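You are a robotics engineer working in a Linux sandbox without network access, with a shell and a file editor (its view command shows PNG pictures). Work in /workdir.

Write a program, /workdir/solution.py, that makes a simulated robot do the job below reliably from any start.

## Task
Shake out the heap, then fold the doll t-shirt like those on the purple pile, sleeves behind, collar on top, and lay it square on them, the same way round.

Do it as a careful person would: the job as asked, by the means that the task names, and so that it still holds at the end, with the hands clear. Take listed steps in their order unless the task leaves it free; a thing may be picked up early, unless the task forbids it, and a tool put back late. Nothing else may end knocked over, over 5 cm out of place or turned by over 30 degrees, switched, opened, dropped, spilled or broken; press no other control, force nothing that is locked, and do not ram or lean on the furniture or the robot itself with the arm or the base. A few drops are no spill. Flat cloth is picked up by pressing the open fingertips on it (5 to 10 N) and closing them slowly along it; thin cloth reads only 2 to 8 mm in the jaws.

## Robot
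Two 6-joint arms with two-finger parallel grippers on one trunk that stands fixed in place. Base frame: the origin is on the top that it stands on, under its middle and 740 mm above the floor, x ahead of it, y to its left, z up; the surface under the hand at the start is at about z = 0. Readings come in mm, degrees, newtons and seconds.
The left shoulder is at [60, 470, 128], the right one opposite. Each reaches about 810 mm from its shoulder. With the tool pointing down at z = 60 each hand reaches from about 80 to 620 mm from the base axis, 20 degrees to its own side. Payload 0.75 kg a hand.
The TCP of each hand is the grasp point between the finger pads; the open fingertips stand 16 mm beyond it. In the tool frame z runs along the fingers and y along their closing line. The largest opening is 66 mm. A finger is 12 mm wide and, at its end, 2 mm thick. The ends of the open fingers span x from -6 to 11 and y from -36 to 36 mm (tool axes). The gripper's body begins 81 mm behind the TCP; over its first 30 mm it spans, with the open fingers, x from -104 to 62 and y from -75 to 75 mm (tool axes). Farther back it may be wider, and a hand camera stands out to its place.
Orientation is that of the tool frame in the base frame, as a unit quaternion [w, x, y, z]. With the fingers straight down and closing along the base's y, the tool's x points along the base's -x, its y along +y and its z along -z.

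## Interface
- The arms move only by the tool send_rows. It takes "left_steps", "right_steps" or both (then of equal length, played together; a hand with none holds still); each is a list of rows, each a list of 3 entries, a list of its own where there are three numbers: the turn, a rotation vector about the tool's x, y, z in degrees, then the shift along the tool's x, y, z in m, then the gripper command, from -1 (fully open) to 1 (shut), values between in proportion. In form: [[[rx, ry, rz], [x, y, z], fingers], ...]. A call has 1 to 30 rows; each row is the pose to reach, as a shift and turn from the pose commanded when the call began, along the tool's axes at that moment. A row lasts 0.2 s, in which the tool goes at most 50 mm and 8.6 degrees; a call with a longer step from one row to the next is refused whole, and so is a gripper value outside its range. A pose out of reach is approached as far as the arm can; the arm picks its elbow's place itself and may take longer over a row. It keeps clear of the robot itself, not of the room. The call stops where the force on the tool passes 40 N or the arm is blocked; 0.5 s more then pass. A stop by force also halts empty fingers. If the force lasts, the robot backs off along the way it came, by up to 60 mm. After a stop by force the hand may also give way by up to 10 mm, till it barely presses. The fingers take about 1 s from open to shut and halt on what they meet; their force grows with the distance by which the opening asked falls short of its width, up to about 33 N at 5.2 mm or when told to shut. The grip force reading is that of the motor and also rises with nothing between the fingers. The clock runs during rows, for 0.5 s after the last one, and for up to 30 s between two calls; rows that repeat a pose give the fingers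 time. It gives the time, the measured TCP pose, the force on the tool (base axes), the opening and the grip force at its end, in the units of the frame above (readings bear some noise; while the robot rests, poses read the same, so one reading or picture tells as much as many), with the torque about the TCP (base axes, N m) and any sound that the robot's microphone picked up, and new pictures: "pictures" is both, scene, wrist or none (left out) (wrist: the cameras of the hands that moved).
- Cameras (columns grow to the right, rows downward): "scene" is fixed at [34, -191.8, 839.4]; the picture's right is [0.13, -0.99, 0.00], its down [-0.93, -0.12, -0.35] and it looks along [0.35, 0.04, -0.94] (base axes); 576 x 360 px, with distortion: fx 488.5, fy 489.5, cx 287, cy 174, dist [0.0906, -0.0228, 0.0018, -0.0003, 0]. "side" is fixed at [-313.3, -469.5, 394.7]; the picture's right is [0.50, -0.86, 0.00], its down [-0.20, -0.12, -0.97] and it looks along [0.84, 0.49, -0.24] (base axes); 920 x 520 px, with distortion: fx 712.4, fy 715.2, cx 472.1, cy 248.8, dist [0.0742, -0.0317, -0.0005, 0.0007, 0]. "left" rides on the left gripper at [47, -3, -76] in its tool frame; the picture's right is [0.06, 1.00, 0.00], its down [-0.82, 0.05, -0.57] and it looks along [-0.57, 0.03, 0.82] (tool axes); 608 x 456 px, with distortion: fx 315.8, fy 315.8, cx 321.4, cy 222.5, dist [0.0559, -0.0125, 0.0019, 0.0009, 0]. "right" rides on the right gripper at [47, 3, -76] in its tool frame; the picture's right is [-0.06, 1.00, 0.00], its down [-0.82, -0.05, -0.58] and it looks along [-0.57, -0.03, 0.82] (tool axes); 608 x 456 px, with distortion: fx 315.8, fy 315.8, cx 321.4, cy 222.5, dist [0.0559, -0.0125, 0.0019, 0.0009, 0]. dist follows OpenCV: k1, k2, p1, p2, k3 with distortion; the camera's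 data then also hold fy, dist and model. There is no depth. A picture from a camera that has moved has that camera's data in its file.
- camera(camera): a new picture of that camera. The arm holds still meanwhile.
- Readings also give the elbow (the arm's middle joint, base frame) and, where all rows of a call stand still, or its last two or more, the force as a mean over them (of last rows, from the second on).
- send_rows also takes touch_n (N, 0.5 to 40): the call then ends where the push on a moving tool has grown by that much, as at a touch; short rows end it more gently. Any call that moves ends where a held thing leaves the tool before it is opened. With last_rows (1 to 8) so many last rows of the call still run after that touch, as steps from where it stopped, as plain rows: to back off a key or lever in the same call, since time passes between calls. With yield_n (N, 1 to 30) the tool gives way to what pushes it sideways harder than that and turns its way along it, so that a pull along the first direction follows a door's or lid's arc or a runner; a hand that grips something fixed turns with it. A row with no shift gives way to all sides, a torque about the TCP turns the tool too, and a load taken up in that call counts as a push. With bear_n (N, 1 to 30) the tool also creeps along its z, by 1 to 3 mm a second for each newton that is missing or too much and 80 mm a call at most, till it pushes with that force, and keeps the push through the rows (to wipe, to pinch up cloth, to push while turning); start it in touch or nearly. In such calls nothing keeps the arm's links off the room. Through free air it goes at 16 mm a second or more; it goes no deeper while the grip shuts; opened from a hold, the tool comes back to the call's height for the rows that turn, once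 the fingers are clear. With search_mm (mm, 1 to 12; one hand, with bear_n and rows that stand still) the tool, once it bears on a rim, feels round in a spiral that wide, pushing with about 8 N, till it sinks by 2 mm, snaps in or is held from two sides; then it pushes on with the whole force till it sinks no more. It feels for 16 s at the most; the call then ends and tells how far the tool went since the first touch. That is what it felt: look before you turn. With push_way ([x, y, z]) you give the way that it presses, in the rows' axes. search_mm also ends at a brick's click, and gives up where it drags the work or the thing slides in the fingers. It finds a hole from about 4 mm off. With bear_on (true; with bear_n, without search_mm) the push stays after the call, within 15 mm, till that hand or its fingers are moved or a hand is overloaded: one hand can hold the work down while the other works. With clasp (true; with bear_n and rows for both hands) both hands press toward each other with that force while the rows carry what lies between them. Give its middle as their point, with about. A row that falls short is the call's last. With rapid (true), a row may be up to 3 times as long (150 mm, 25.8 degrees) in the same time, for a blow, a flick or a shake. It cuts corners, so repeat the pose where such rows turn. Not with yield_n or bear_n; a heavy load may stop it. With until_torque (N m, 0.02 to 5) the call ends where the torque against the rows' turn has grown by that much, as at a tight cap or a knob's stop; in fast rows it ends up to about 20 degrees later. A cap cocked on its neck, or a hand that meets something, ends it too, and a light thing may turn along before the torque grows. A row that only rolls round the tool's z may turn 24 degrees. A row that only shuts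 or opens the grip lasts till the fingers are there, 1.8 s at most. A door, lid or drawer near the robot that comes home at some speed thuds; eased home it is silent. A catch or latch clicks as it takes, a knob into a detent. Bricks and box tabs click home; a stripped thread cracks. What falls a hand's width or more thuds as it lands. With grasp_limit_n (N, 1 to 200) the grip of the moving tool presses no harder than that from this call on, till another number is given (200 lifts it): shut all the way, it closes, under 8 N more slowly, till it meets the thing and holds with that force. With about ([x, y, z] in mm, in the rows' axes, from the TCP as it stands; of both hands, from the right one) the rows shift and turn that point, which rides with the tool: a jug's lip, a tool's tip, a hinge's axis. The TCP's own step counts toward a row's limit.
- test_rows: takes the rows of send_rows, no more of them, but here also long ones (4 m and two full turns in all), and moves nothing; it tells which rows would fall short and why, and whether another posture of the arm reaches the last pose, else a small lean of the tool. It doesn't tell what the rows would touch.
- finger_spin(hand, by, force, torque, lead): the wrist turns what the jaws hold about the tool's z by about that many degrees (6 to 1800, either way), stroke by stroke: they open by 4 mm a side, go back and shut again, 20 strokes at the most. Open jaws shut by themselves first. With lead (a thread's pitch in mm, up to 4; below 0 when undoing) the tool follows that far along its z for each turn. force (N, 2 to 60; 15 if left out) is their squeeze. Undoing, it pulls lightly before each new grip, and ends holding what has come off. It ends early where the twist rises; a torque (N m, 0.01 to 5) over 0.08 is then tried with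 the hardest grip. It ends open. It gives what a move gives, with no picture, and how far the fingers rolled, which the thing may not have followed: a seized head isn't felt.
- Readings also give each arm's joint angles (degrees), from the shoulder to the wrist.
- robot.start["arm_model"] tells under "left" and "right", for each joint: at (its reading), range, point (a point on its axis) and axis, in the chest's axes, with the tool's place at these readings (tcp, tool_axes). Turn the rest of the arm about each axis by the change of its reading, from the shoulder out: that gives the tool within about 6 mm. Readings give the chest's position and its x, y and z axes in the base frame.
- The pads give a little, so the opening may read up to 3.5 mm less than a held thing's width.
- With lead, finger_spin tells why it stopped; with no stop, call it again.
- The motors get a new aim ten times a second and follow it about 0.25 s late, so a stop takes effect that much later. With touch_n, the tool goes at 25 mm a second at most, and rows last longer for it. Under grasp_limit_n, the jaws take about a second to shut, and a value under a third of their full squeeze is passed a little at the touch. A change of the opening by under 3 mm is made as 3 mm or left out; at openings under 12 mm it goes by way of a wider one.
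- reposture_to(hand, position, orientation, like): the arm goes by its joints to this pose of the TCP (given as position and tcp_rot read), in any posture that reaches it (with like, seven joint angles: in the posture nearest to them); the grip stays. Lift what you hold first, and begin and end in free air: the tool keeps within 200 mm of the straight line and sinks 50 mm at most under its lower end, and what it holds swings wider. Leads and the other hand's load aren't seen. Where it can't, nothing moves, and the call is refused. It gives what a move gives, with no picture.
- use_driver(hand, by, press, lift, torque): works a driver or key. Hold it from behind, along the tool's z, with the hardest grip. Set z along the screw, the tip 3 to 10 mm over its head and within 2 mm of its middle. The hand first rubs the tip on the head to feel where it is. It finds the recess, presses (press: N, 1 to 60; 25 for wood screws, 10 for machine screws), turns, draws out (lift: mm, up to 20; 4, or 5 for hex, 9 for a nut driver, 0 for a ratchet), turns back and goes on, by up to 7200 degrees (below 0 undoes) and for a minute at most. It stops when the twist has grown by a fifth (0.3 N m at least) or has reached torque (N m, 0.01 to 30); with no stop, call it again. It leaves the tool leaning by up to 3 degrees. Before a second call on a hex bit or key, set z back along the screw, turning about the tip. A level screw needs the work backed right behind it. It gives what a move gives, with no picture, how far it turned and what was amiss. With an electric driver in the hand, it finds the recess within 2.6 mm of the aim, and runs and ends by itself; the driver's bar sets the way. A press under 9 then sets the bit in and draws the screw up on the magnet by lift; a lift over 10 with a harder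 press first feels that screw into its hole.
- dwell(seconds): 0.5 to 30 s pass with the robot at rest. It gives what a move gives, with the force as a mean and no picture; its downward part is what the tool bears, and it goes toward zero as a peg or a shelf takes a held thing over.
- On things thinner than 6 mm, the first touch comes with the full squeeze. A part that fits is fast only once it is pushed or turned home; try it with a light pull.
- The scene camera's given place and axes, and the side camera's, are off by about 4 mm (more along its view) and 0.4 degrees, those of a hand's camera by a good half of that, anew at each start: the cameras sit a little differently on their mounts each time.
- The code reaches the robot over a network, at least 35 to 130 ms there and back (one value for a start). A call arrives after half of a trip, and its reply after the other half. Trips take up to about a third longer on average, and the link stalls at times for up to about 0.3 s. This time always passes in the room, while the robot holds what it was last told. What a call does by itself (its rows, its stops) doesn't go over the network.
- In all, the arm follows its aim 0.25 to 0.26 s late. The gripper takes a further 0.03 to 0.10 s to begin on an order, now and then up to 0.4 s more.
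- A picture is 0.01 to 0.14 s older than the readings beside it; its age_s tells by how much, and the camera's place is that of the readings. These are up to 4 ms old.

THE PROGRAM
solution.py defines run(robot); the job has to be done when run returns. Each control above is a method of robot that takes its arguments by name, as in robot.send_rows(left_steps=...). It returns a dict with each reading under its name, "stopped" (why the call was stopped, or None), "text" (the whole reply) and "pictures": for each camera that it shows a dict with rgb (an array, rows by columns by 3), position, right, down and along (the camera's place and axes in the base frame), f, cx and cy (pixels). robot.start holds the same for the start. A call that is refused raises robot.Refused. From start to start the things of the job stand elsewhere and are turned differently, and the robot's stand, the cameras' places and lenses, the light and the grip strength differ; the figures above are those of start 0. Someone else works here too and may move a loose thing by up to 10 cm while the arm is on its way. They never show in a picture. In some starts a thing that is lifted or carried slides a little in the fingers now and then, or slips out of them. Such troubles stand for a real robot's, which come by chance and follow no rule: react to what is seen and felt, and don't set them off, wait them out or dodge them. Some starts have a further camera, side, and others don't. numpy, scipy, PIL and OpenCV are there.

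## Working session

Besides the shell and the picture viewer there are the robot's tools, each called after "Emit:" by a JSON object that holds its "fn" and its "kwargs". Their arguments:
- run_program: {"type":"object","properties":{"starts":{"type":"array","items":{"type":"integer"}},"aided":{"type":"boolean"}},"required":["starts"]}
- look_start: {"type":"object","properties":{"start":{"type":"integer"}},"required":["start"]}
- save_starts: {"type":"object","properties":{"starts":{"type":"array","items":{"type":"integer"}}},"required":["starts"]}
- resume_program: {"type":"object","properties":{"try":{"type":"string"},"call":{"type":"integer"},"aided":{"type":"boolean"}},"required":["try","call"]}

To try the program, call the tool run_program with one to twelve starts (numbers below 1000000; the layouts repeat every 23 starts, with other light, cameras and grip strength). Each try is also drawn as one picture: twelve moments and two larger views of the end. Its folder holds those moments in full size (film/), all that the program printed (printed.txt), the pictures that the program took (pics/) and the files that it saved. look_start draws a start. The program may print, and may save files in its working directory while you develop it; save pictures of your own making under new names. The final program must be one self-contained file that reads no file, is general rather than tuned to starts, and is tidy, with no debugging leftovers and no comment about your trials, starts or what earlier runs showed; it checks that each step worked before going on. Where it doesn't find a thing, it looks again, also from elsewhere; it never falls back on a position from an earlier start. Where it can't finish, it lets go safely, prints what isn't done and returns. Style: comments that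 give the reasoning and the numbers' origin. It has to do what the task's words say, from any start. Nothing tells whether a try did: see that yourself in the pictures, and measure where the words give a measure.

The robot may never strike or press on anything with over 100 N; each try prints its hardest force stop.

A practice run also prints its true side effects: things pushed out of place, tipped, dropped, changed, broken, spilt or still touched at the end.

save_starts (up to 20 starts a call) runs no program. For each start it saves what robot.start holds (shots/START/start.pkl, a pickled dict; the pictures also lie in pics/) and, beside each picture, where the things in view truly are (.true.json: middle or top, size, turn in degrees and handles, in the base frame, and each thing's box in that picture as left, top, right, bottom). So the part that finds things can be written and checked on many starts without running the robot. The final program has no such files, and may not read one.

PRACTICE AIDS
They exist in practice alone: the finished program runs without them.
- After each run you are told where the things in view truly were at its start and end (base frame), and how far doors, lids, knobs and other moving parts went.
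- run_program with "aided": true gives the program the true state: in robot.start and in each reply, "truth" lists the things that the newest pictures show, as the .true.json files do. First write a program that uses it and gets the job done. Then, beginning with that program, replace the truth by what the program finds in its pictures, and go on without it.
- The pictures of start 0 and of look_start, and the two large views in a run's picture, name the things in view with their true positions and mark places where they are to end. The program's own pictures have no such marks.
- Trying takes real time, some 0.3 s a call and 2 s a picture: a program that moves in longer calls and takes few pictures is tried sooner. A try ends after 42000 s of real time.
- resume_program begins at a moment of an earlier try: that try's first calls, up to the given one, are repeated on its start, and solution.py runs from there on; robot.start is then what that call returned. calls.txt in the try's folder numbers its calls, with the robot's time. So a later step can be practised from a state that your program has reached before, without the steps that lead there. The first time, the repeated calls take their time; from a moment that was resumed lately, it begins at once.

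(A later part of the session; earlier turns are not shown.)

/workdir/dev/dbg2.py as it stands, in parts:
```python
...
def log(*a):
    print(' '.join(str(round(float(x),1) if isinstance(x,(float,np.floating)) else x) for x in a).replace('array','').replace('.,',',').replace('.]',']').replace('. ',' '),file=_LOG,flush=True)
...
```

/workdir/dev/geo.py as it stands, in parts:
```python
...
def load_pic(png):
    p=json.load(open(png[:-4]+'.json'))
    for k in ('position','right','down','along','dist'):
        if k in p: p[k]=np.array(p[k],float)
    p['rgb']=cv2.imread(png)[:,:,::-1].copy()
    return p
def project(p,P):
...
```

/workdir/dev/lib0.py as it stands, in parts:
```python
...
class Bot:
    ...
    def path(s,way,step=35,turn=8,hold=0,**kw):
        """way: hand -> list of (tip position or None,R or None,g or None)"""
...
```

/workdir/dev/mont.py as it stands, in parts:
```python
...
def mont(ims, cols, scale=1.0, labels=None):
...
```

```bash
cd /workdir && sed -n 760,1190p dev/main.py
```

```text
def smooth(arms, shirt):
    """One hand holds the collar down while the other wipes the hem away by the missing length and 24 mm for slip."""
    frame = shirt.frame
    holder = Pose(at(frame.place([-28.0, 0.0]), 10.0), frame.angle - 180.0, -31.0 * frame.ahead, 62.0)
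    wiper = Pose(at(frame.place([32.0 - shirt.length, 0.0]), 10.0), frame.angle, 31.0 * frame.ahead, 62.0)
    pulls = np.arange(0.0, LENGTH - shirt.length + 30.0, 12.0)
    press_and_slide(arms, {'left': [holder] * len(pulls), 'right': [wiper.shifted(-pull * frame.ahead) for pull in pulls]})


# ---------------------------------------------------------------- folding the sides behind
def tuck(arms, sight, shirt):
    """Fold an open side under, by two pinches on the crease, closed across it.

    The pinches rise inward to the top, where side and sleeve hang free, then sink outward, so that this flap trails
    and comes to lie underneath. They end just beyond where they began, which draws the body flat.
    """
    frame, side = shirt.frame, shirt.open_sides[0]
    out = side * frame.left
    # The sleeves reach 128 beyond the creases. The second lift stays that low, so that the first fold stays down.
    top = 140.0 if len(shirt.open_sides) == 2 else 125.0
    spots = {'left': (-42.0, side * CREASE_TOP), 'right': (18.0 - shirt.length, side * CREASE_HEM)}
    grips = take(arms, sight, {hand: grasp_options(hand, sight.mask, frame.place(spots[hand]), [frame.angle + 90.0], facing, 40.0)
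                               for hand, facing in zip(HANDS, (frame.angle - 180.0, frame.angle))})
    log(' from', frame.local(grips['left'][:2]), frame.local(grips['right'][:2]))
    held = dict(arms.pose)

    def station(outward, z, roll):  # the hands draw apart to keep the crease taut, and roll over with the fold
        return {hand: held[hand].but(tip=at(grips[hand][:2] + arms.offset[hand] + apart * frame.ahead + outward * out, z),
                                     lean=held[hand].lean - roll * out)
                for hand, apart in zip(HANDS, (5.0, -5.0 - max(0.0, LENGTH - shirt.length)))}

    carry(arms, together(station(-30, 40, 0), station(-0.9 * top, 0.85 * top, 10), station(-top - 10, top, 25)), step=25)
    carry(arms, together(station(-0.8 * top, 0.85 * top, 30), station(-40, 58, 40), station(-8, 26, 45), station(8, 17, 45)), step=20)
    rep(arms, 'tucked')
    slip_off(arms, out)


# Where the strip lies for the last fold: along the robot's front, with room for the pile behind its hem, and with both
# hands in reach of its waist all the way over the pile.
RUNWAY = Frame((656.0, 12.0), 27.0)


def turn_strip(arms, shirt):
    """Slide the strip to the runway with a hand on each end; lifted, its folds would open."""
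    frames = {part: shirt.frame.toward(RUNWAY, part) for part in np.linspace(0.0, 1.0, 22)}
    # The hands draw 14 mm apart on the way, which keeps the strip straight.
    press_and_slide(arms, {hand: [Pose(at(frame.place([ahead + part * apart, 0.0]), z), frame.angle + turn, NIL, 30.0) for part, frame in frames.items()]
                           for hand, ahead, apart, z, turn in (('left', -62.0, 7.0, 18.0, -90.0), ('right', -280.0, -7.0, 12.0, 90.0))})


def make_strip(arms, pile):
    """Look at the shirt and do what it needs next, till it lies on the runway with both sides folded behind."""
    guess, shakes, trouble = None, 0, 'it does not stay as it is laid'
    for _ in range(14):  # six rounds if all goes well
        try:
            if guess is None:
                if shakes == 3:
                    break
                shake_out(arms, see_shirt(arms, pile), shakes > 0)
                guess, shakes = SPREAD, shakes + 1
            sight, shirt = see_lying(arms, pile, guess)
            guess = shirt.frame
            if shirt.misfit > 7.0:
                guess, trouble = None, 'it does not lie flat'
            elif len(shirt.open_sides) == 2 and shirt.length < LENGTH - 16.0:
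                smooth(arms, shirt)
            elif not blobs(sight.view.orange & sight.mask, 1200.0):
                guess, trouble = None, 'it does not lie face up'
            elif shirt.open_sides:
                tuck(arms, sight, shirt)
            elif (np.abs(RUNWAY.miss(shirt.frame)) > (25.0, 25.0, 6.0)).any():
                turn_strip(arms, shirt)
                guess = RUNWAY
            else:
                return sight, shirt
        except Halt as why:
            log('TROUBLE', why)
            trouble = why
            release(arms)
    raise Halt(trouble)


# ---------------------------------------------------------------- pushing the pile
# The open fingers push on one of the pile's sides: the fold, the right, the collar or the left. It then moves square
# to that side and follows wide bends. Places are complex numbers here, and angles radians.
PUSH_WAYS = np.exp(1j * np.radians([0.0, 85.0, 180.0, -85.0]))  # the sides taper by 5 degrees toward the fold
PUSH_EDGES = np.array([82.0, 78.0, 87.0, 78.0])  # from the middle to where the fingers touch
PILE_RIM = np.array([a + 1j * b for a in (-80.0, 0.0, 80.0) for b in (-80.0, 0.0, 80.0)])
PUSH_PRICES = np.array([140.0, 120.0, 200.0, 120.0])  # in mm of way; the fingers can miss the collar's points
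# In a bend the push has to act (radius of gyration)^2 / (bend's radius) off the middle: 42 mm at this radius. The
# fingers stand 35 mm to each side of the hand, which then goes 20 mm off the middle.
TIGHTEST, OFF_CENTRE = 190.0, 20.0
PUSH_HEIGHT = 7.0  # under the middle of the lowest shirt


def swept(spot, angle, shift, turn):
    """Where a steady motion, with its shift in the pile's own axes, takes the pile."""
    return spot + shift * np.sinc(turn / (2 * np.pi)) * np.exp(1j * (angle + turn / 2)), angle + turn


def pushed(pile, shift, turn):
    spot, angle = swept(complex(*pile.origin), np.radians(pile.angle), shift, turn)
    return Frame((spot.real, spot.imag), np.degrees(angle))


def side_of(shift):
    return np.round(np.angle(shift) / (np.pi / 2)).astype(int) % 4


def push_price(shift, turn):
    """Bends, and sideways drift, which is not followed, count extra."""
    own = shift / PUSH_WAYS[side_of(shift)]
    bend = TIGHTEST * turn / np.maximum(own.real, 1.0)
    return np.where(np.abs(bend) < 1.01, PUSH_PRICES[side_of(shift)] + own.real + 60.0 * bend ** 2 + 1.5 * own.imag ** 2, np.inf)


def hindrance(free, spot, angle, shift, turn):
    """A further price where pile or fingers come near something, or the hand has to work close to the wall."""
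    def space(points):
        return sample(free, np.stack([points.real, points.imag], -1))

    parts = np.linspace(0.0, 1.0, 7)[:, None]
    spots, angles = swept(spot, angle, parts * shift, parts * turn)
    rim = space(spots + np.exp(1j * angles) * PILE_RIM[:, None, None]).min(0)
    side = side_of(shift)
    fingers = spots[0] - np.exp(1j * angles[0]) * PUSH_WAYS[side] * (PUSH_EDGES[side] + 35.0 + np.array([[-40j], [40j]]))
    squeeze = (np.minimum(rim[[0, -1]].min(0), 18.0) - rim.min(0), 8.0 - rim[-1], 12.0 - space(fingers).min(0),
               200.0 - np.abs(fingers.mean(0) - complex(*SHOULDER['right'][:2])))
    return 30.0 * np.maximum(squeeze, 0.0).sum(0) + 0.05 * np.maximum(0.0, SIDE_WALL + 100.0 - fingers.imag.mean(0)) ** 2


def plan_push(free, pile, goal, slack):
    """The first push (shift, turn) of the cheapest series of up to three that ends well within slack of the goal."""
    side, length, bend = (a.ravel() for a in np.meshgrid(range(4), np.geomspace(25.0, 320.0, 16), np.linspace(-1.0, 1.0, 9)))
    shift, turn = PUSH_WAYS[side] * length, bend * length / TIGHTEST
    start, end = ((complex(*frame.origin), np.radians(frame.angle)) for frame in (pile, goal))
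    # The first push is one of these or none, the last one of these or a small miss, and the middle one joins the two.
    misses = np.array([a.ravel() for a in np.meshgrid(*[np.linspace(-0.5, 0.5, 5)] * 3)])
    firsts = np.append(push_price(shift, turn) + hindrance(free, *start, shift, turn), 0.0)
    lasts = np.append(push_price(shift, turn) + hindrance(free, *swept(*end, -shift, -turn), shift, turn), np.where((misses ** 2).sum(0) < 0.4, 300.0 * (misses ** 2).sum(0), np.inf))
    misses *= np.array(slack)[:, None]
    a, alpha = swept(*start, np.append(shift, 0.0), np.append(turn, 0.0))
    b, beta = swept(*end, np.append(-shift, misses[0] + 1j * misses[1]), np.append(-turn, np.radians(misses[2])))
    middle_turn = beta - alpha[:, None]
    middle = (b - a[:, None]) / swept(0.0, alpha[:, None], 1.0, middle_turn)[0]
    prices = firsts[:, None] + push_price(middle, middle_turn) + lasts
    i, j = np.unravel_index(np.argsort(prices, axis=None)[:6000], prices.shape)
    prices = prices[i, j] + hindrance(free, a[i], alpha[i], middle[i, j], middle_turn[i, j])
    i, j = i[prices.argmin()], j[prices.argmin()]
    log('  plan', prices.min(), [(int(side_of(s)), int(abs(s)), int(np.degrees(t))) for s, t in ([(shift[i], turn[i])] if i < len(shift) else []) + [(middle[i, j], middle_turn[i, j])] + ([(shift[j], turn[j])] if j < len(shift) else [])])
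    return (shift[i], turn[i]) if i < len(shift) else (middle[i, j], middle_turn[i, j])


def pusher(pile, side, bend, gap, flip):
    """The right hand at a side of the pile. The fingers' faces stand upright, so that they meet all its shirts and wedge
    under none; by the wall the hand has to lean over the pile, and then stands farther off."""
    angle = pile.angle + np.degrees(np.angle(PUSH_WAYS[side]))
    way = Frame(pile.origin, angle)
    for tilt in np.arange(10.0, -31.0, -2.5):
        stand_off = gap and max(gap + 0.5 * min(tilt, 0.0), 24.0 - 0.3 * tilt)
        back = PUSH_EDGES[side] + stand_off + (11.0 if flip % 360 else 6.0)  # the fingertips' faces, as specified
        pose = Pose(at(way.place([-back, -OFF_CENTRE * bend]), PUSH_HEIGHT), angle + flip, tilt * way.ahead, WIDEST)
        if room('right', pose) > 4 and strain('right', pose) == 0:
            break
    return pose


def push(arms, pile, shift, turn, top):
    """One push on a pile of this height. False where the hand has no room, came down on top of it or was stopped."""
    side, bend = int(side_of(shift)), np.clip(TIGHTEST * turn / abs(shift), -1.0, 1.0)
    parts = np.linspace(0.0, 1.0, int(max(abs(shift) / 20.0, abs(np.degrees(turn)) / 4.0)) + 2)
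    frames = [pushed(pile, part * shift, part * turn) for part in parts]

    def way(flip):
        return [pusher(frames[0], side, bend, 38.0, flip)] + [pusher(frame, side, bend, 0.0, flip) for frame in frames]

    def awkwardness(flip):  # the hand may face the pile or away from it
        poses = way(flip)
        twist = max(abs(pose.yaw - radial('right', pose.tip)) for pose in poses)
        upright = sum(10.0 - pose.lean @ unit(pose.yaw - flip) for pose in (poses[0], poses[-1]))
        return 0.1 * twist + 5.0 * max(0.0, twist - 145.0) + 3.0 * max(0.0, -room('right', poses[0])) + upright

    flip = min((0.0, 180.0, -180.0), key=awkwardness)
    first, *poses = way(flip)
    if room('right', first.raised(top)) < -5.0:  # the hand's model is that much on the safe side
        return False
    if not arms.attempt({'right': [first.raised(top + 45.0), first.raised(top)]}):
        return False
    done = arms.attempt({'right': [first.raised(arms.lag('right')[2] + 2.0)]}, step=20) and arms.measured('right').tip[2] < 20.0
    log(' down', arms.measured('right').tip - first.tip)
    # The arm sinks by some 5 mm once it moves sideways, and sags and trails differently along the way. Its friction
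    # changes sides as the joints reverse, so only a part of each new lag is taken up.
    trim = at(NIL, arms.lag('right')[2] + 7.0)
    for leg in np.array_split(np.arange(len(poses)), len(poses) // 4 + 1):
        done = done and arms.attempt({'right': [poses[k].but(tip=poses[k].tip + trim) for k in leg]}, step=25)
        trim += [0.4, 0.4, 0.7] * (arms.lag('right') - trim)
        log('  e', arms.measured('right').tip - poses[leg[-1]].tip, np.linalg.norm(arms.reading['right_contact_force']))
    log('   tilt', first.lean @ unit(first.yaw - flip), 'flip', flip)
    last = arms.pose['right']
    clear = last.shifted(-np.clip(room('right', last), 8.0, 18.0) * unit(last.yaw - flip))
    return arms.attempt({'right': [clear, clear.raised(top + 30.0)]}, step=30) and done


def bring(arms, pile, look, goal, slack, taken=NOTHING):
    """Push the pile, round the cells that are taken, till it is seen within slack (ahead, left, angle) of the goal."""
    x, y = GRID[..., 0], GRID[..., 1]
    free = depth_map(~(taken | (y < SIDE_WALL) | (x > BACK_WALL) | (np.hypot(x, y) < MAST_FOOT)
                       | (np.linalg.norm(GRID - SHOULDER['right'][:2], axis=-1) < BASE_PLATE)))
    hidden = depth_map(taken) > -12.0  # seen at the pile's height, things on the table shift by up to 12 mm
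    offset, twist = arms.offset['right'], 0.0  # from the pile as it is seen to the pile as the hand meets it
    for patience in (1.0, 1.0, 1.0, 1.0, 1.2, 1.4, 1.6, 1.8, 2.0):
        if np.linalg.norm(goal.miss(pile) / slack) < patience:
            log('BROUGHT', patience, goal.miss(pile), arms.reading['time'])
            return pile
        shift, turn = plan_push(free, pile, goal, slack)
        done = push(arms, Frame(pile.origin + offset, pile.angle + twist), shift, turn, look.face + 18.0)
        aim = pushed(pile, shift, turn)
        pile = see_pile(arms, look, aim, hidden)
        log('  off', aim.miss(pile), 'with', offset, twist)
        if done:  # what this push fell short by is allowed for in the next
            way = unit(aim.angle + np.degrees(np.angle(shift)))
            offset = offset + np.clip(0.7 * (aim.origin - pile.origin) @ way, -8.0, 8.0) * way
            twist += np.clip(0.6 * wrap(aim.angle - pile.angle), -4.0, 4.0)
    raise Halt('the pile could not be pushed into place')


# ---------------------------------------------------------------- the last fold, onto the pile
WAIST = -182.0  # the last crease: a folded shirt's length from the collar, and the fold's round
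FOLD_END = -75.0  # where the pinches end on the pile; the fold bulges 15 beyond them


def waist_marks(view, frame, side):
    """From a place on the waist, how far ahead the print begins and how far left this side's edge is; NaN if unseen."""
    near = (np.abs(frame.local(GRID)) < 125.0).all(-1)
    mark, cloth = (frame.local(GRID[np.any([NOTHING] + blobs(mask & near, 150.0), axis=0)]) for mask in (view.orange, view.cloth))
    band = side * cloth[np.abs(cloth[:, 0]) < 12.0, 1]
    return np.array([mark[:, 0].min() if len(mark) else np.nan, side * band.max() if len(band) else np.nan])


def take_waist(arms, sight, shirt):
    """Pinch body and flap near both ends of the last crease. Returns the waist's frame and the pinches' places in it."""
    rough, sides = shirt.frame.moved(WAIST), dict(zip(HANDS, (1, -1)))
    edges = [waist_marks(sight.view, rough, side)[1] for side in sides.values()]
    waist, half = rough.moved(0.0, np.mean(edges)), max(np.ptp(edges) / 2, 68.0)
    # Near the edges the crease stays straight, but much nearer the flaps slip out. The hands are so close together that
    # they lean apart. They then touch with their fingers' outer corners, and gather the cloth 3 mm off their middles.
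    spots = {hand: waist.place(sides[hand] * np.array([3.3, half - inset])) for hand, inset in zip(HANDS, (28.0, 22.0))}
    grasps = choose({hand: grasp_options(hand, sight.mask, spots[hand], [waist.angle], waist.angle - 90.0, 52.0, tilts)
                     for hand, tilts in zip(HANDS, (range(30, 46, 5), range(-35, -19, 5)))}, 28.0)
    aims = touch(arms, sight, grasps, 8.0)
    # A crease that is 10 mm askew turns the hem half by 10 degrees, and a leaning hand is off by up to 20 mm. While its
    # fingertips press, the cloth is known to be level with them, and its camera tells within 3 mm where on it they are.
    unsure = dict(aims)
    for tries_left in (3, 2, 1, 0):
        for hand in list(unsure):
            picture, tip, side = arms.picture(hand), arms.measured(hand).tip, sides[hand]
            place = waist_marks(sight.view, waist, side) - waist_marks(View(picture, tip[2]), Frame(tip[:2], waist.angle), side)
            miss = waist.local(spots[hand]) - place
            log(' gauge', hand, 'at', place, 'offset', waist.local(tip[:2]) - place, 'was', Frame(NIL, waist.angle).local(arms.offset[hand]), tip[2])
            if not np.linalg.norm(miss) < 45.0:
                raise Halt('the shirt is no longer where it was seen')
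            arms.offset[hand] = tip[:2] - waist.place(place)
            if tries_left and (np.abs(miss) > (2.5, 5.0)).any():  # the joints' play adds to each correction
                aims[hand] = unsure[hand] = aims[hand].shifted(0.85 * (spots[hand] - waist.place(place)))
            else:
                del unsure[hand]
        if unsure:
            step_over(arms, unsure)
    grips = gather(arms, aims, {hand: -5.0 * side * waist.left for hand, side in sides.items()})
    log(' band', -np.ptp(edges) / 2, np.ptp(edges) / 2, 'grips', waist.local(grips['left'][:2]), waist.local(grips['right'][:2]), 'mid', np.mean(edges), 'z', grips['left'][2], grips['right'][2], 'closed', [waist.local(arms.measured(hand).tip[:2] - arms.offset[hand]) for hand in HANDS])
    # 5 mm outward each takes up the cloth's ripples and makes the crease taut. On the cloth a hand should read 6 high.
    return waist, {hand: at(waist.local(grip[:2]) + [0.0, 5.0 * sides[hand]], grip[2] - 6.0) for hand, grip in grips.items()}


def halve_onto(arms, waist, grips, pile):
    """Lift the strip at the waist and draw it over the pile: the hem half trails underneath, the collar half on top."""
    held = dict(arms.pose)

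    def station(part, z, most=0.0, swing=0.0, farther=0.0):
        # The hands come into line with the pile early, so that the cloth has time to follow. They roll back a little,
        # as the mast allows, to lay the pinched ridge down.
        ahead, left, angle = pile.miss(waist)
        astray = max(0.0, 1.0 - 2.0 * part)
        now = Frame(pile.place([ahead + part * (FOLD_END - ahead) + farther, astray * left]), pile.angle + astray * angle + swing)
        turn = Frame(NIL, now.angle - waist.angle)
        poses = {}
        for hand, pose in held.items():
            tip = at(now.place(grips[hand][:2]) + arms.offset[hand], z + grips[hand][2])
            rolled = [eased(hand, Pose(tip, pose.yaw + turn.angle, turn.place(pose.lean) + roll * now.ahead, 0.0))
                      for roll in np.arange(most, -25.0, -4.0)]
            poses[hand] = next((pose for pose in rolled if room(hand, pose) > 16 and strain(hand, pose) == 0), rolled[-1])
        return poses

    def go(*stations):
        carry(arms, arms.allowing(together(*stations)), step=22)
        log('  at', [(arms.measured(hand).tip - stations[-1][hand].tip, arms.width(hand)) for hand in HANDS])

    # The hands stay low till the hem half has turned over, as its side folds would spring open if it hung free. Then they
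    # rise, so that the hem is drawn up over the pile's edge rather than against it.
    carry(arms, together(station(0.04, 48.0)), step=22)
    go(station(0.22, 81.0))
    go(station(0.45, 90.0))
    snap(arms)
    go(station(0.62, 100.0))
    go(station(0.78, 106.0))
    snap(arms)
    go(station(0.87, 94.0, 4.0), station(0.94, 70.0, 8.0))
    # The trailing cloth may have taken the pile's top shirt along; its fold, 86 behind the middle, then shows.
    picture, aside = arms.picture('scene'), ~footprint(pile, 90.0)
    slid = np.clip(fold_end(View(picture, PILE.face, hidden=aside), pile) + 86.0, -35.0, 0.0)
    log('MID', slid)
    truths(arms, ' rel', pile)
    # The collar shows too. Over the last 20 mm the hands turn the crease so as to bring it to the middle.
    view = View(picture, PILE.face + 12.0, hidden=aside)
    collar, misfit = fit_near([(view.cloth, view.known, COLLAR)], pile.moved(105.0), 35.0, 12.0)
    swing = np.clip(0.8 * np.degrees(pile.miss(collar)[1] / WAIST), -8.0, 8.0) if misfit < 5.0 else 0.0
    log('STEER', pile.miss(collar), misfit, swing)
    truths(arms, 'HELD')
    go(station(1.0, 56.0, 8.0, swing, slid))
    log(' force', np.array(arms.reading['left_contact_force']), np.array(arms.reading['left_joint angles']))
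    rep(arms, 'dragged')
    log(' roll', [round(p.lean @ pile.ahead) for p in arms.pose.values()], 'ends', [pile.local(arms.measured(hand).tip[:2] - arms.offset[hand]) for hand in HANDS])
    snap(arms)
    let_go(arms, {hand: -0.7 * pile.ahead for hand in HANDS})


def lay_on(arms, sight, shirt, pile):
    """Halve the strip onto the pile. As long as nothing has been lifted, a pinch that fails is tried again."""
    for _ in range(3):
        try:
            waist, grips = take_waist(arms, sight, shirt)
        except Halt as why:
            log('TROUBLE', why)
            trouble = why
            release(arms)
            sight, shirt = see_lying(arms, pile, shirt.frame)
        else:
            return halve_onto(arms, waist, grips, pile)
    raise trouble


YOKE = -52.0  # just under the neckline, from the collar


def overhang(pile, look, collar):
    """How far left of the pile's middle the new shirt's shoulders are centred. A shoulder that does not stand out
    beyond the pile's side cannot be told from it, and is reckoned from the collar. What stands out may also be the hem,
    so the outline counts only as far as the collar bears it out."""
    if collar is None:
        return 0.0
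    across = look.rim[look.rim[:, 0] > -10.0, 1]
    middle = pile.local(collar.place([YOKE, 0.0]))[1]
    ends = [(side * across).max() for side in (1, -1)]
    left, right = (end if end > 87.0 else min(end, side * middle + CREASE_TOP) for end, side in zip(ends, (1, -1)))
    return np.median([0.0, (left - right) / 2, 1.5 * middle])


def swing_top(arms, pile, off):
    """Swing the collar half about the fold by this much at the yoke. Under 4 N its sleeves follow, and the pile stays."""
    pivot = pile.place([FOLD_END, 0.0])
    spot = np.array([85.0 + YOKE - FOLD_END, off - 12.0 * np.sign(off)])
    swing = -np.degrees((off + 5.0 * np.sign(off)) / spot[0])  # the soft arm trails by 5 mm
    frames = [Frame(pivot, pile.angle + part * swing) for part in (0, 0, 0, 0, 0.25, 0.5, 0.75, 1, 1)]
    press_and_slide(arms, {'right': [Pose(at(frame.place(spot) + arms.offset['right'], STACK_FACE + 2.0), frame.angle, NIL, 60.0)
                                     for frame in frames]}, 4.0)


def square_up(arms, before):
    """Line up the folds, and swing the new shirt till its shoulders lie over the pile's. Returns the last look at it."""
    pile, look, collar = see_top(arms, before)
    slid = pile.miss(before)[0]
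    if slid > 18.0:  # the upper shirts have slid on the lowest one
        log('SLID', slid)
        push(arms, Frame(pile.origin + arms.offset['right'], pile.angle), complex(slid + 5.0), 0.0, STACK_FACE + 18.0)
        pile, look, collar = see_top(arms, before)
    for _ in range(2):
        off = overhang(pile, look, collar)
        log('OVER', off)
        if abs(off) < 7.0:
            break
        swing_top(arms, pile, off)
        pile, look, collar = see_top(arms, pile)
    return pile, look, collar


def flaws(pile, look, collar):
    """What is seen to be amiss with the laid shirt, by the task's 25 mm and the pile's shirts of 178 by 163."""
    if collar is None:
        return ['the collar is not seen to lie flat on top']
    ahead, left, _ = pile.miss(collar)
    checks = {'the collar is off the middle': abs(left) > 25.0,
              "the collar is not at the pile's edge": abs(ahead - 84.0) > 25.0,
              'the shirt overhangs the pile': (np.abs(look.rim) > np.array([89.0, 81.5]) + 25.0).any()}
    return [flaw for flaw, found in checks.items() if found]


def clear_of_arm(place):
    """This place of the pile or, if the new shirt's fold would touch the right arm's base there, a little farther out."""
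    out = place.origin - SHOULDER['right'][:2]
    return Frame(place.origin + max(0.0, BASE_PLATE + 108.0 - np.linalg.norm(out)) * unit(heading(out)), place.angle)


def run(robot):
    arms, amiss = Arms(robot), []
    undone = 'the shirt is not folded'
    try:
        pile = see_pile(arms, PILE)
        sight, shirt = make_strip(arms, pile)
        snap(arms)
        home = see_pile(arms, PILE, pile, depth_map(sight.mask) > -12.0)
        undone = 'the shirt is not laid square on the pile, and the pile is out of its place'
        # The pile's collar end comes to lie 25 behind the hem.
        stage = shirt.frame.moved(-shirt.length - 114.0)
        pile = bring(arms, home, PILE, stage, (22.0, 16.0, 8.0), sight.mask)
        lay_on(arms, sight, shirt, pile)
        pile, look, collar = square_up(arms, pile)
        amiss, undone = flaws(pile, look, collar), 'the pile is not back in its place'
        bring(arms, pile, look, clear_of_arm(home), (18.0, 20.0, 10.0))
        park(arms, aloft=True)
        snap(arms, 'scene')
        truths(arms, 'END')
        snap(arms)
    except (Halt, robot.Refused) as why:
        amiss.append(f'{undone}, as {why}')
        log('HALT', why)
        release(arms)
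    print('Not done: ' + '; '.join(amiss) if amiss else 'The shirt lies folded on the pile.')
```

```bash
cd /workdir && cat dev/dbg2.py dev/sides.py dev/flare.py dev/sidesw.py; ls runs/041_start17/pics | tr '\n' ' '; cat runs/041_start17/log.txt | cut -c1-260
```

```text
np.set_printoptions(precision=0,suppress=True,linewidth=220)
_LOG=open('log.txt','w')
def log(*a):
    print(' '.join(str(round(float(x),1) if isinstance(x,(float,np.floating)) else x) for x in a).replace('array','').replace('.,',',').replace('.]',']').replace('. ',' '),file=_LOG,flush=True)
def things(A):
    T=A.reading.get('truth') or []
    return T.get('things',T) if isinstance(T,dict) else T
def truths(A,tag,rel=None):
    T=things(A)
    P=sorted([t for t in T if 'folded' in t['name']],key=lambda t:-t['centre'][2]); P=[Frame(t['centre'][:2],t['yaw']+90) for t in P]
    if tag==' rel':
        if rel is not None and P: log('  true rel',[rel.miss(p) for p in P])
        return
    for t in T:
        if 'purple' in t['name']:
            if tag=='LOOK': log(tag,'oc',np.array(t['own_corners']).astype(int).tolist(),'neck',np.array(t['neck']).astype(int).tolist(),'open',t['lies_open']*100,'top',t['top_z'])
            elif P:
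                f=P[0]; L=lambda q:np.c_[f.local(np.array(q)[:,:2]),np.array(q)[:,2]].round().astype(int).tolist()
                log(tag,'pile',f.origin,f.angle,'lower',[f.miss(p) for p in P[1:]],'corners',L(t['corners']),'oc',L(t['own_corners']),'neck',L([t['neck']]),'centre',L([t['centre']]),'top',t['top_z'],{k:v for k,v in t.items() if k not in('name','centre','corners','top_z','own_corners','neck','box')})
            else: log(tag,t)
def rep(A,tag,hands=('left','right')):
    s=f"{tag} t={A.reading['time']:.1f}"
    for h in hands:
        p=A.measured(h).tip; s+=f" | {h[0]} {p.round().astype(int)} e={(p-A.pose[h].tip).round().astype(int)} w={A.width(h)}"
    log(s)
def snap(A,cam='side'):
    if cam in A.robot.start['pictures']: A.picture(cam)
def note(reply):
    for l in reply['text'].split('\n'):
        if l.strip() and not l.startswith(('time','left_','right_','chest','pictures','left joints','right joints','stops so')): log('   TEXT',l[:60],np.array(reply.get('right_contact_force',0)),np.array(reply.get('right_position',0)))
def audit(A,rows):
    n=len(next(iter(rows.values())))
    P=[{h:rows[h][k] if h in rows else A.pose[h] for h in HANDS} for k in range(n)]
    c=[clearance(p['left'],p['right']) for p in P]; k=int(np.argmin(c))
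    if c[k]<20: log('   NEAR',c[k],P[k]['left'].tip,P[k]['right'].tip)
    for h in rows:
        for name,f,lim in (('STRAIN',lambda p:strain(h,p),3),('ROOM',lambda p:-room(h,p),-2),('ROLL',lambda p:abs(wrist_angles(h,p)[1]),155)):
            p=max(rows[h],key=f)
            if f(p)>lim: log('   '+name,h,f(p),p.tip,p.yaw,p.lean)
PILES=[(313,-485,22),(398,-467,-22),(263,-432,6),(301,-444,8),(339,-481,-14),(325,-430,-2),(392,-432,-15),(437,-415,38),(375,-488,-17),(410,-411,29),(377,-479,-22),(390,-464,-21),(347,-470,11),(430,-455,25),(405,-473,-30),(336,-401,6),(386,-427,-27),(312,-421,-8),(418,-426,10),(444,-480,28),(371,-375,-20),(393,-377,-19),(307,-406,24)]
"""sides.py run starts idx-list centre radius cols px : crops of side pictures round a point"""
import sys,glob
sys.path.insert(0,'/workdir/dev')
from geo import *; from mont import mont
run=sys.argv[1]; idx=[int(k) for k in sys.argv[3].split(',')]; c=np.array(eval(sys.argv[4]),float); R=float(sys.argv[5]); cols=int(sys.argv[6]); W=int(sys.argv[7])
ims=[];lab=[]
for s in sys.argv[2].split(','):
    fs=sorted(glob.glob(f'/workdir/runs/{run}_start{s}/pics/*_side.png'))
    for k in idx:
        if not -len(fs)<=k<len(fs): ims.append(np.zeros((4,4,3),np.uint8)); lab.append(''); continue
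        p=load_pic(fs[k]); u,w=project(p,c); r=R*p['f']/np.linalg.norm(p['position']-c)
        M=np.array([[2*r/W,0,u-r],[0,2*r/W,w-.72*r]])
        im=cv2.warpAffine(p['rgb'],M,(W,int(W*.72)),flags=cv2.INTER_CUBIC|cv2.WARP_INVERSE_MAP)[:,:,::-1]
        ims.append((255*(im/255.)**.7).astype(np.uint8)); lab.append(s+':'+fs[k].split('/')[-1][:3])
cv2.imwrite('/workdir/view/a.png',mont(ims,cols,1,lab))
"""flare.py run... : widths of the strip and of the packet made from it (truth)"""
import sys,glob,re
sys.path.insert(0,'/workdir/dev')
from geo import *
from fake import S
F=S['Frame']; n=lambda s:[float(x) for x in re.findall(r'-?\d+\.?\d*',s)]
for run in sys.argv[1:]:
  for d in sorted(glob.glob(f'/workdir/runs/{run}_start*')):
    L=open(d+'/log.txt').read().split('\n'); sc=sorted(glob.glob(d+'/pics/*_scene.png'))
    if not any(l.startswith('LAID') for l in L): continue
    k=[i for i,l in enumerate(L) if l.startswith('lying')][-1]
    ly=n(L[k]); sh=F(ly[:2],ly[8]); pic=load_pic(sc[sum(1 for l in L[:k+1] if l.startswith(('LOOK','PILE')))])
    v=S['View'](pic,5.); loc=sh.local(S['GRID']); m=v.cloth&(np.abs(loc[...,1])<125)&(loc[...,0]<20)&(loc[...,0]>-350); e=sh.local(S['outline'](S['blobs'](m,3000)[0]))
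    w=[int(np.ptp(e[np.abs(e[:,0]-a)<6,1])+2) if (np.abs(e[:,0]-a)<6).any() else 0 for a in (-32,-182,-310)]
    oc=[l for l in L[:k] if l.startswith('LOOK')][-1]; h0=sh.local(np.array(eval(oc[oc.index('oc')+3:oc.index(' neck')]))[:2,:2])[:,1]
    l=[l for l in L if l.startswith('LAID')][0]
    if "{'name'" in l:
        t=eval(l[l.index('{'):]); m=[j for j,x in enumerate(L) if x.startswith('MID')][-1]; p=n(L[max(j for j in range(m) if L[j].startswith('PILE'))]); P=F(p[:2],p[2])
        c,h,neck=(P.local(np.array(q)[:,:2]) for q in (t['corners'],t['own_corners'][:2],[t['neck']])); top=t['top_z']
    else:
        c,h,neck=(np.array(eval(l[l.index(a)+len(a):l.index(b)]))[:,:2] for a,b in (('corners ',' oc'),(' oc ',' neck'),(' neck ',' centre'))); h=h[:2]; top=n(l[l.index('top'):])[0]
    c=np.array(sorted(c.tolist(),key=lambda q:(q[0]>0,q[1]))); fy=c[:2,1].mean(); ang=np.degrees(np.arctan2(c[0,0]-c[1,0],c[1,1]-c[0,1]))
    var=[x for x in L if x.startswith(('VAR','RIDGE'))]; g=[n(x) for x in L if x.startswith(' band')][-1]; we=[re.findall(r'w=([\d.]+)',x) for x in L if x.startswith('dragged')][-1]
    print(d.split('start')[1],var[0][4:] if var else '',f'strip {w} fold w {c[1,1]-c[0,1]:.0f} at ({c[:2,0].mean():.0f},{fy:.0f}) {ang:.0f}deg | sh {c[3,1]-fy:.0f} {c[2,1]-fy:.0f} neck ({neck[0,0]:.0f},{neck[0,1]-fy:.0f}) | hem +{h[0,1]-fy-h0[0]:.0f} {h[1,1]-fy-h0[1]:.0f} a {h[0,0]:.0f} {h[1,0]:.0f} | top {top:.0f} w',*we)
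"""sidesw.py run... : the strip's left and right extents from the collar-print line, the tuck pinches, and the packet's shoulders"""
import sys,glob,re
sys.path.insert(0,'/workdir/dev')
from geo import *
from fake import S
F=S['Frame']; n=lambda s:[float(x) for x in re.findall(r'-?\d+\.?\d*',s)]; R=[]
for run in sys.argv[1:]:
  for d in sorted(glob.glob(f'/workdir/runs/{run}_start*')):
    L=open(d+'/log.txt').read().split('\n'); sc=sorted(glob.glob(d+'/pics/*_scene.png')); e=[l for l in L if l.startswith('END pile')]
    if not e: continue
    row=[]
    for k in [i for i,l in enumerate(L) if l.startswith('lying')][-3:-1]:
        ly=n(L[k]); sh=F(ly[:2],ly[8]); pic=load_pic(sc[sum(1 for l in L[:k+1] if l.startswith(('LOOK','PILE')))])
        v=S['View'](pic,5.); o=sh.local(S['outline'](S['purple_things'](S['View'](pic,5.,hidden=(np.abs(sh.local(S['GRID'])-[-170,0])>[200,220]).any(-1)))[0]))
        pr=sh.local(S['GRID'][v.orange&(np.abs(sh.local(S['GRID'])-[-140,0])<70).all(-1)]); pc=(pr[:,1].max()+pr[:,1].min())/2
        ext=lambda a,s:(s*o[np.abs(o[:,0]-a)<8,1]).max()
        row+=[ext(-36,-1),ext(-145,-1)+pc,ext(-310,-1)]
    row+=[ext(-36,1),ext(-145,1)-pc,ext(-310,1)]
    fr=[n(l) for l in L if l.startswith(' from')][-2:]; l=e[0]
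    c,neck=(np.array(eval(l[l.index(a)+len(a):l.index(b)])) for a,b in (('corners ',' oc'),(' neck ',' centre'))); c=np.array(sorted(c[:,:2].tolist(),key=lambda q:(q[0]>0,q[1])))
    row+=[-fr[0][1],fr[1][1],neck[0,1]-c[2,1],c[3,1]-neck[0,1]]; R.append(row); r=np.round(row).astype(int)
    print(d.split('start')[1],'R1',r[:3],'R2',r[3:6],'L',r[6:9],'pinch',r[9:11],'end R L',r[11:])
R=np.array(R); print(np.median(R,0).round(),R.std(0).round())
000_left.json 000_left.png 000_right.json 000_right.png 000_scene.json 000_scene.png 000_side.json 000_side.png 002_scene.json 002_scene.png 004_scene.json 004_scene.png 006_left.json 006_left.png 007_right.json 007_right.png 025_scene.json 025_scene.png 030_scene.json 030_scene.png 032_left.json 032_left.png 033_right.json 033_right.png 047_scene.json 047_scene.png 049_left.json 049_left.png 050_right.json 050_right.png 063_scene.json 063_scene.png 068_scene.json 068_scene.png 069_side.json 069_side.png 071_scene.json 071_scene.png 082_scene.json 082_scene.png 090_scene.json 090_scene.png 092_right.json 092_right.png 098_left.json 098_left.png 099_right.json 099_right.png 104_left.json 104_left.png 110_side.json 110_side.png 113_side.json 113_side.png 115_scene.json 115_scene.png 117_side.json 117_side.png 121_scene.json 121_scene.png 122_side.json 122_side.png 132_scene.json 132_scene.png 134_scene.json 134_scene.png 135_side.json 135_side.png PILE [ 309 -419] -9.0 3.9 0.9
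  true rel [([ 3, -1,  1]), ([12, -5, -2])]
LOOK oc [[215, -253, 2], [266, -244, 21], [368, -272, 3], [258, -85, 1]] neck [368, -220, 8] open 27.0 top 62.0
 grasp [('left', ([ 248, -108]), -35, ([12, -9])), ('right', ([ 364, -254]), -5, ([ 0, -0]))]
 offset left [2 6] 96.5
 offset right [ 6 -2] 98.5
pinch t=18.2 | l [ 248 -106    3] e=[-2 -6  7] w=4.1 | r [ 371 -252    2] e=[4 5 7] w=3.6
shaken t=28.5 | l [319 124 374] e=[-1 -3 -6] w=3.9 | r [ 324 -213  374] e=[ 4  4 -6] w=3.6
laid t=34.7 | l [154  59  10] e=[ 4  7 -2] w=3.7 | r [489 -35  12] e=[-1  4  0] w=3.2
LOOK oc [[184, -66, 3], [432, -136, 5], [516, -63, 22], [160, 64, 7]] neck [377, 80, 2] open 58.0 top 30.0
lying [377  85] 74.0 2.4 | [ 304 -108] 74.0 2.2 | 69.4 207.2
slid t=55.7 | l [373  58  10] e=[ 6 -1  7] w=61.7 | r [ 269 -214    5] e=[ 8 10  7] w=62.2
LOOK oc [[139, -194, 3], [385, -274, 7], [530, -65, 12], [160, 56, 2]] neck [374, 81, 2] open 96.0 top 16.0
lying [376  86] 74.4 2.4 | [ 259 -242] 71.4 2.3 | 70.3 348.0
 grasp [('left', ([434,  21]), -110, ([-2, -5])), ('right', ([ 330, -248]), 70, ([2, 5]))]
 offset left [4 4] 97.7
 offset right [-0 -0] 99.4
pinch t=78.7 | l [440  24   4] e=[ 1 -2  7] w=4.8 | r [ 330 -247    3] e=[6 6 7] w=4.1
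 from [-41 -76] [-329  -69]
tucked t=84.8 | l [449  28  15] e=[ 1  0 -2] w=4.1 | r [ 335 -253   19] e=[-2  2  2] w=3.7
LOOK oc [[162, -199, 3], [299, -240, 1], [346, 15, 1], [181, 58, 3]] neck [401, 73, 2] open 74.0 top 24.0
lying [406  77] 72.3 2.4 | [ 280 -246] 70.3 2.0 | 68.8 346.6
 grasp [('left', ([320,  62]), -111, ([-2, -5])), ('right', ([ 223, -204]), 69, ([2, 5]))]
 offset left [-0  6] 99.1
 offset right [-0 -0] 99.4
pinch t=107.8 | l [322  68   3] e=[3 1 7] w=4.4 | r [ 223 -205    3] e=[7 5 7] w=5.3
 from [-43  73] [-329   68]
tucked t=113.5 | l [318  78  18] e=[2 1 1] w=4.1 | r [ 217 -208   20] e=[ 3 -1  3] w=4.6
LOOK oc [[239, -239, 4], [290, -240, 1], [341, 15, 1], [373, -14, 5]] neck [379, 74, 2] open 54.0 top 24.0
lying [377  80] 72.8 2.6 | [ 263 -245] 72.8 3.8 | 70.7 344.5
slid t=130.9 | l [597 -18  18] e=[-10  -5   7] w=29.9 | r [ 402 -117    3] e=[1 2 7] w=29.8
LOOK oc [[325, -123, 4], [361, -159, 2], [576, -16, 1], [578, -57, 5]] neck [643, 3, 2] open 54.0 top 22.0
lying [649   3] 29.0 2.8 | [ 341 -148] 29.0 3.9 | 26.1 343.2
PILE [ 310 -418] -8.0 3.9 0.9
  true rel [([ 3, -3,  0]), ([11, -7, -3])]
  plan 583.7 [(1, 162, 48), (1, 76, -14)]
 down [4 2 2]
  e [-0  2  4] 8.9
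  e [-1  2  2] 8.1
  e [-0 -1  2] 9.4
  e [ 1 -0 -0] 8.6
   tilt 10.0 flip 0.0
PILE [ 283 -261] 34.0 3.2 1.0
  true rel [([1, 2, 1])]
  off [ 5 -1 -7] with [-0 -0] 0.0
  plan 289.6 [(1, 75, -7)]
 down [5 0 2]
  e [ 4 -1  1] 9.3
  e [2 0 1] 10.0
   tilt 10.0 flip 0.0
PILE [ 250 -194] 24.0 3.4 0.9
  off [ 1 -1 -2] with [-0  0] 4.0
BROUGHT 1.0 [12 -1 -2] 169.6
 grasp [('left', ([469, -37]), -64, ([ 13, -27])), ('right', ([ 505, -126]), -64, ([-9, 18]))]
 offset right [-0  2] 95.4
 gauge left at [-1 41] offset [ 9 10] was [3 5] 10.9
 gauge right at [ -4 -51] offset [ 1 -1] was [1 2] 3.2
 gauge left at [ 1 46] offset [10  8] was [ 9 10] 10.2
pinch t=189.1 | l [469 -32  10] e=[-5  0  7] w=5.1 | r [ 507 -124    3] e=[4 3 7] w=6.5
 band -72.9 72.9 grips [ 1 46] [ -4 -51] mid -1.2 z 10.2 3.0 closed [([-5, 41]), ([ -2, -49])]
  at [(([-4,  2, -9]), 4.9), (([ 1, -2,  4]), 6.5)]
  at [(([ 0, -0, -0]), 4.9), (([ 3, -3,  5]), 6.5)]
  at [(([1, 0, 0]), 4.9), (([1, 1, 1]), 6.5)]
  at [(([ 1, -1, 17]), 4.9), (([-1,  1,  3]), 6.5)]
  at [(([-0,  1,  0]), 4.8), (([0, 1, 2]), 6.5)]
MID -1.4
  true rel [([-1,  0,  0]), ([ 8, -2,  1])]
STEER [97  2  2] 3.4 -0.6
HELD pile [ 249 -194] 24.0 lower [([ 9, -2,  1])] corners [[-48, 79, 69], [-61, -76, 61], [72, -106, 45], [80, 81, 50]] oc [[76, 34, 53], [54, -43, 50], [64, -18, 47], [33, -37, 54]] neck [[90, -2, 39]] centre [[4, -6, 56]] top 94.0 {'lies_open': 0.28}
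  at [(([ 2,  2, -1]), 4.8), (([0, 1, 1]), 6.5)]
 force [-1 19  1] [ 86  46   0  54 -21  57  27]
dragged t=198.5 | l [ 169 -164   59] e=[ -2  12 -15] w=4.8 | r [ 201 -276   54] e=[ 4  3 -3] w=6.5
 roll [8, 6] ends [([-72,  52]), ([-80, -54])]
TOP [90  3  1] 2.8 [ -94 -103] [86 78] in [ 244 -196] 24.0
LAID {'name': 'purple doll t-shirt', 'centre': [240.0, -207.0, 51.0], 'corners': [[147.0, -162.0, 55.0], [190.0, -296.0, 59.0], [343.0, -272.0, 45.0], [277.0, -95.0, 52.0]], 'top_z': 74.0, 'own_corners': [[293.0, -141.0, 54.0], [303.0, -220.0, 50.0], [302.0, -
OVER 0.0
  plan 439.8 [(3, 236, -29)]
 down [4 1 2]
  e [ 1  0 -0] 11.8
  e [1 1 1] 11.1
  e [0 1 2] 10.6
  e [-0  1  0] 11.0
   tilt 10.0 flip 180.0
PILE [ 298 -417] -8.0 3.4 0.8
  true rel [([ 6,  0, -3]), ([14, -8, -3])]
  off [-8  4 -2] with [ 2 -0] 0.0
BROUGHT 1.0 [-12  -2   0] 226.3
END pile [ 304 -418] -11.0 lower [([ 9, -7,  0])] corners [[-95, -71, 58], [55, -110, 46], [63, 79, 52], [-82, 68, 54]] oc [[61, 29, 54], [39, -46, 50], [49, -21, 47], [17, -39, 54]] neck [[76, -6, 42]] centre [[-13, -10, 52]] top 75.0 {'lies_open': 0.31}
```

```bash
cd /workdir && python3 dev/sidesw.py 039 040 041; cat dev/show.py | head -40; cat dev/geo.py | head -60
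```

```text
13 R1 [74 69 70] R2 [67 64 67] L [79 71 68] pinch [76 75] end R L [67 82]
14 R1 [72 75 69] R2 [80 79 73] L [69 65 70] pinch [76 76] end R L [85 67]
154 R1 [69 67 67] R2 [65 64 66] L [74 68 70] pinch [76 75] end R L [62 77]
155 R1 [71 70 72] R2 [80 76 75] L [68 68 70] pinch [78 74] end R L [82 75]
158 R1 [66 64 66] R2 [70 61 66] L [71 73 66] pinch [76 74] end R L [66 76]
16 R1 [71 70 71] R2 [71 64 71] L [59 69 74] pinch [77 67] end R L [64 72]
17 R1 [78 69 70] R2 [82 73 70] L [75 73 68] pinch [75 71] end R L [94 82]
21 R1 [74 67 69] R2 [74 63 67] L [71 68 68] pinch [76 74] end R L [74 74]
22 R1 [93 79 69] R2 [100  91  78] L [78 68 71] pinch [77 75] end R L [103  75]
23 R1 [72 70 65] R2 [84 76 69] L [71 72 78] pinch [77 75] end R L [ 80 106]
24 R1 [72 70 70] R2 [84 78 77] L [71 72 73] pinch [76 74] end R L [74 81]
200 R1 [70 61 65] R2 [69 59 70] L [71 75 70] pinch [77 73] end R L [77 71]
201 R1 [72 69 69] R2 [72 67 67] L [74 71 67] pinch [76 75] end R L [65 79]
202 R1 [80 69 66] R2 [84 73 73] L [74 76 73] pinch [78 73] end R L [94 83]
203 R1 [78 72 69] R2 [84 74 72] L [68 71 70] pinch [75 73] end R L [82 87]
204 R1 [69 63 61] R2 [73 67 71] L [79 76 69] pinch [76 73] end R L [78 84]
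205 R1 [79 73 70] R2 [82 73 67] L [69 66 69] pinch [77 76] end R L [98 86]
206 R1 [73 67 66] R2 [75 70 68] L [86 80 76] pinch [75 76] end R L [67 82]
207 R1 [84 72 70] R2 [91 77 71] L [76 73 68] pinch [80 71] end R L [100  82]
208 R1 [74 70 65] R2 [82 72 67] L [73 70 70] pinch [76 72] end R L [83 84]
209 R1 [75 69 69] R2 [77 65 68] L [73 76 67] pinch [75 77] end R L [72 81]
210 R1 [77 74 70] R2 [91 82 73] L [69 70 72] pinch [78 75] end R L [90 68]
211 R1 [79 70 67] R2 [78 68 67] L [71 69 70] pinch [78 75] end R L [83 67]
127 R1 [71 72 69] R2 [81 78 67] L [73 67 67] pinch [78 76] end R L [92 75]
13 R1 [67 66 67] R2 [71 59 66] L [68 72 66] pinch [75 75] end R L [68 68]
133 R1 [68 68 62] R2 [72 62 67] L [76 75 69] pinch [75 74] end R L [74 82]
154 R1 [74 70 65] R2 [76 68 66] L [71 68 71] pinch [76 74] end R L [86 75]
16 R1 [69 69 71] R2 [76 73 81] L [76 77 72] pinch [76 74] end R L [63 80]
17 R1 [71 72 67] R2 [84 79 70] L [71 68 73] pinch [76 73] end R L [104  85]
200 R1 [74 65 61] R2 [72 68 71] L [81 75 71] pinch [76 72] end R L [75 81]
203 R1 [76 69 67] R2 [81 73 70] L [69 69 68] pinch [75 73] end R L [73 73]
205 R1 [79 68 74] R2 [93 77 74] L [70 71 71] pinch [77 76] end R L [93 76]
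209 R1 [73 68 67] R2 [82 70 68] L [77 70 68] pinch [76 76] end R L [81 82]
212 R1 [78 71 69] R2 [73 67 67] L [75 65 59] pinch [77 73] end R L [83 77]
213 R1 [75 73 68] R2 [87 78 79] L [78 75 72] pinch [74 74] end R L [92 81]
[74. 69. 69. 80. 72. 70. 73. 71. 70. 76. 74. 81. 80.] [ 5.  3.  3.  8.  7.  4.  5.  4.  3.  1.  2. 12.  7.]
"""show.py run-prefix starts(comma or all) first count [res cols box]: rectified scene pictures of each try"""
import sys,glob,re,os
sys.path.insert(0,'/workdir/dev')
from geo import *; from mont import mont
pre=sys.argv[1]; st=sys.argv[2]; first=int(sys.argv[3]); n=int(sys.argv[4]); res=float(sys.argv[5]) if len(sys.argv)>5 else 2.0
cols=int(sys.argv[6]) if len(sys.argv)>6 else n
box=eval(sys.argv[7]) if len(sys.argv)>7 else (70,550,-300,180)
ims=[];lab=[]
for d in sorted(glob.glob(f'/workdir/runs/{pre}*'),key=lambda d:(d.split('/')[-1][:3],int(d.split('start')[-1]))):
    if st!='all' and d.split('start')[-1] not in st.split(','): continue
    fs=sorted(glob.glob(d+'/pics/*_scene.png'))[1:][first:][:n]
    for k in range(n):
        if k<len(fs):
            im=ortho(load_pic(fs[k]),*box,3,res)[:,:,::-1]; im=(255*(im/255.)**.7).astype(np.uint8)
            ims.append(im); lab.append(d.split('start')[-1]+':'+fs[k].split('/')[-1][:3])
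        elif fs: ims.append(np.zeros((4,4,3),np.uint8)); lab.append('')
cv2.imwrite('/workdir/view/a.png',mont(ims,cols,1,lab))
import numpy as np, cv2, json, pickle, glob
def load_pic(png):
    p=json.load(open(png[:-4]+'.json'))
    for k in ('position','right','down','along','dist'):
        if k in p: p[k]=np.array(p[k],float)
    p['rgb']=cv2.imread(png)[:,:,::-1].copy()
    return p
def project(p,P):
    d=np.asarray(P,float)-p['position']
    z=d@p['along']; z=np.where(z<1,1,z)
    x=d@p['right']/z; y=d@p['down']/z
    k1,k2,p1,p2,k3=p.get('dist',np.zeros(5))
    r2=np.minimum(x*x+y*y,2.5)
    s=1+k1*r2+k2*r2*r2+k3*r2**3
    xd=x*s+2*p1*x*y+p2*(r2+2*x*x); yd=y*s+p1*(r2+2*y*y)+2*p2*x*y
    return np.stack([p['cx']+p['f']*xd,p['cy']+p.get('fy',p['f'])*yd],-1)
def ortho(p,x0=0,x1=720,y0=-680,y1=400,z=0,res=1.0,interp=cv2.INTER_CUBIC):
    X,Y=np.meshgrid(np.arange(x1,x0,-res),np.arange(y1,y0,-res),indexing='ij')
    uv=project(p,np.stack([X,Y,np.full_like(X,z,dtype=float)],-1)).astype(np.float32)
    return cv2.remap(p['rgb'],uv[...,0],uv[...,1],interp)
def grid(im,x1,y1,res,step=100):
    im=im.copy()
    h,w=im.shape[:2]
    for x in range(-1000,1000,step):
        r=int((x1-x)/res)
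        if 0<=r<h: cv2.line(im,(0,r),(w,r),(0,255,255),1); cv2.putText(im,str(x),(2,r-2),0,.45,(255,255,255),1)
    for y in range(-1000,1000,step):
        c=int((y1-y)/res)
        if 0<=c<w: cv2.line(im,(c,0),(c,h),(0,255,255),1); cv2.putText(im,str(y),(c+2,12),0,.45,(255,255,255),1)
    return im
```

```bash
cd /workdir && cat > dev/endside.py <<'E'
"""endside.py run starts radius cols px : last side picture round the pile"""
import sys,glob,re
sys.path.insert(0,'/workdir/dev')
from geo import *; from mont import mont
run=sys.argv[1]; R=float(sys.argv[3]); cols=int(sys.argv[4]); W=int(sys.argv[5]); ims=[];lab=[]
for s in sys.argv[2].split(','):
    d=f'/workdir/runs/{run}_start{s}'; fs=sorted(glob.glob(d+'/pics/*_side.png'))
    if not fs: continue
    l=[l for l in open(d+'/log.txt') if l.startswith('END pile')][0]; c=np.array([float(x) for x in re.findall(r'-?\d+',l)[:2]]+[40.])
    p=load_pic(fs[-1]); u,w=project(p,c); r=R*p['f']/np.linalg.norm(p['position']-c)
    M=np.array([[2*r/W,0,u-r],[0,2*r/W,w-.65*r]])
    im=cv2.warpAffine(p['rgb'],M,(W,int(W*.65)),flags=cv2.INTER_CUBIC|cv2.WARP_INVERSE_MAP)[:,:,::-1]
    ims.append((255*(im/255.)**.7).astype(np.uint8)); lab.append(s)
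cv2.imwrite('/workdir/view/a.png',mont(ims,cols,1,lab))
E
python3 dev/endside.py 041 205,13,17,127,133,203,200,154,16,209,212,213 140 3 440
```

```text
(no output)
```

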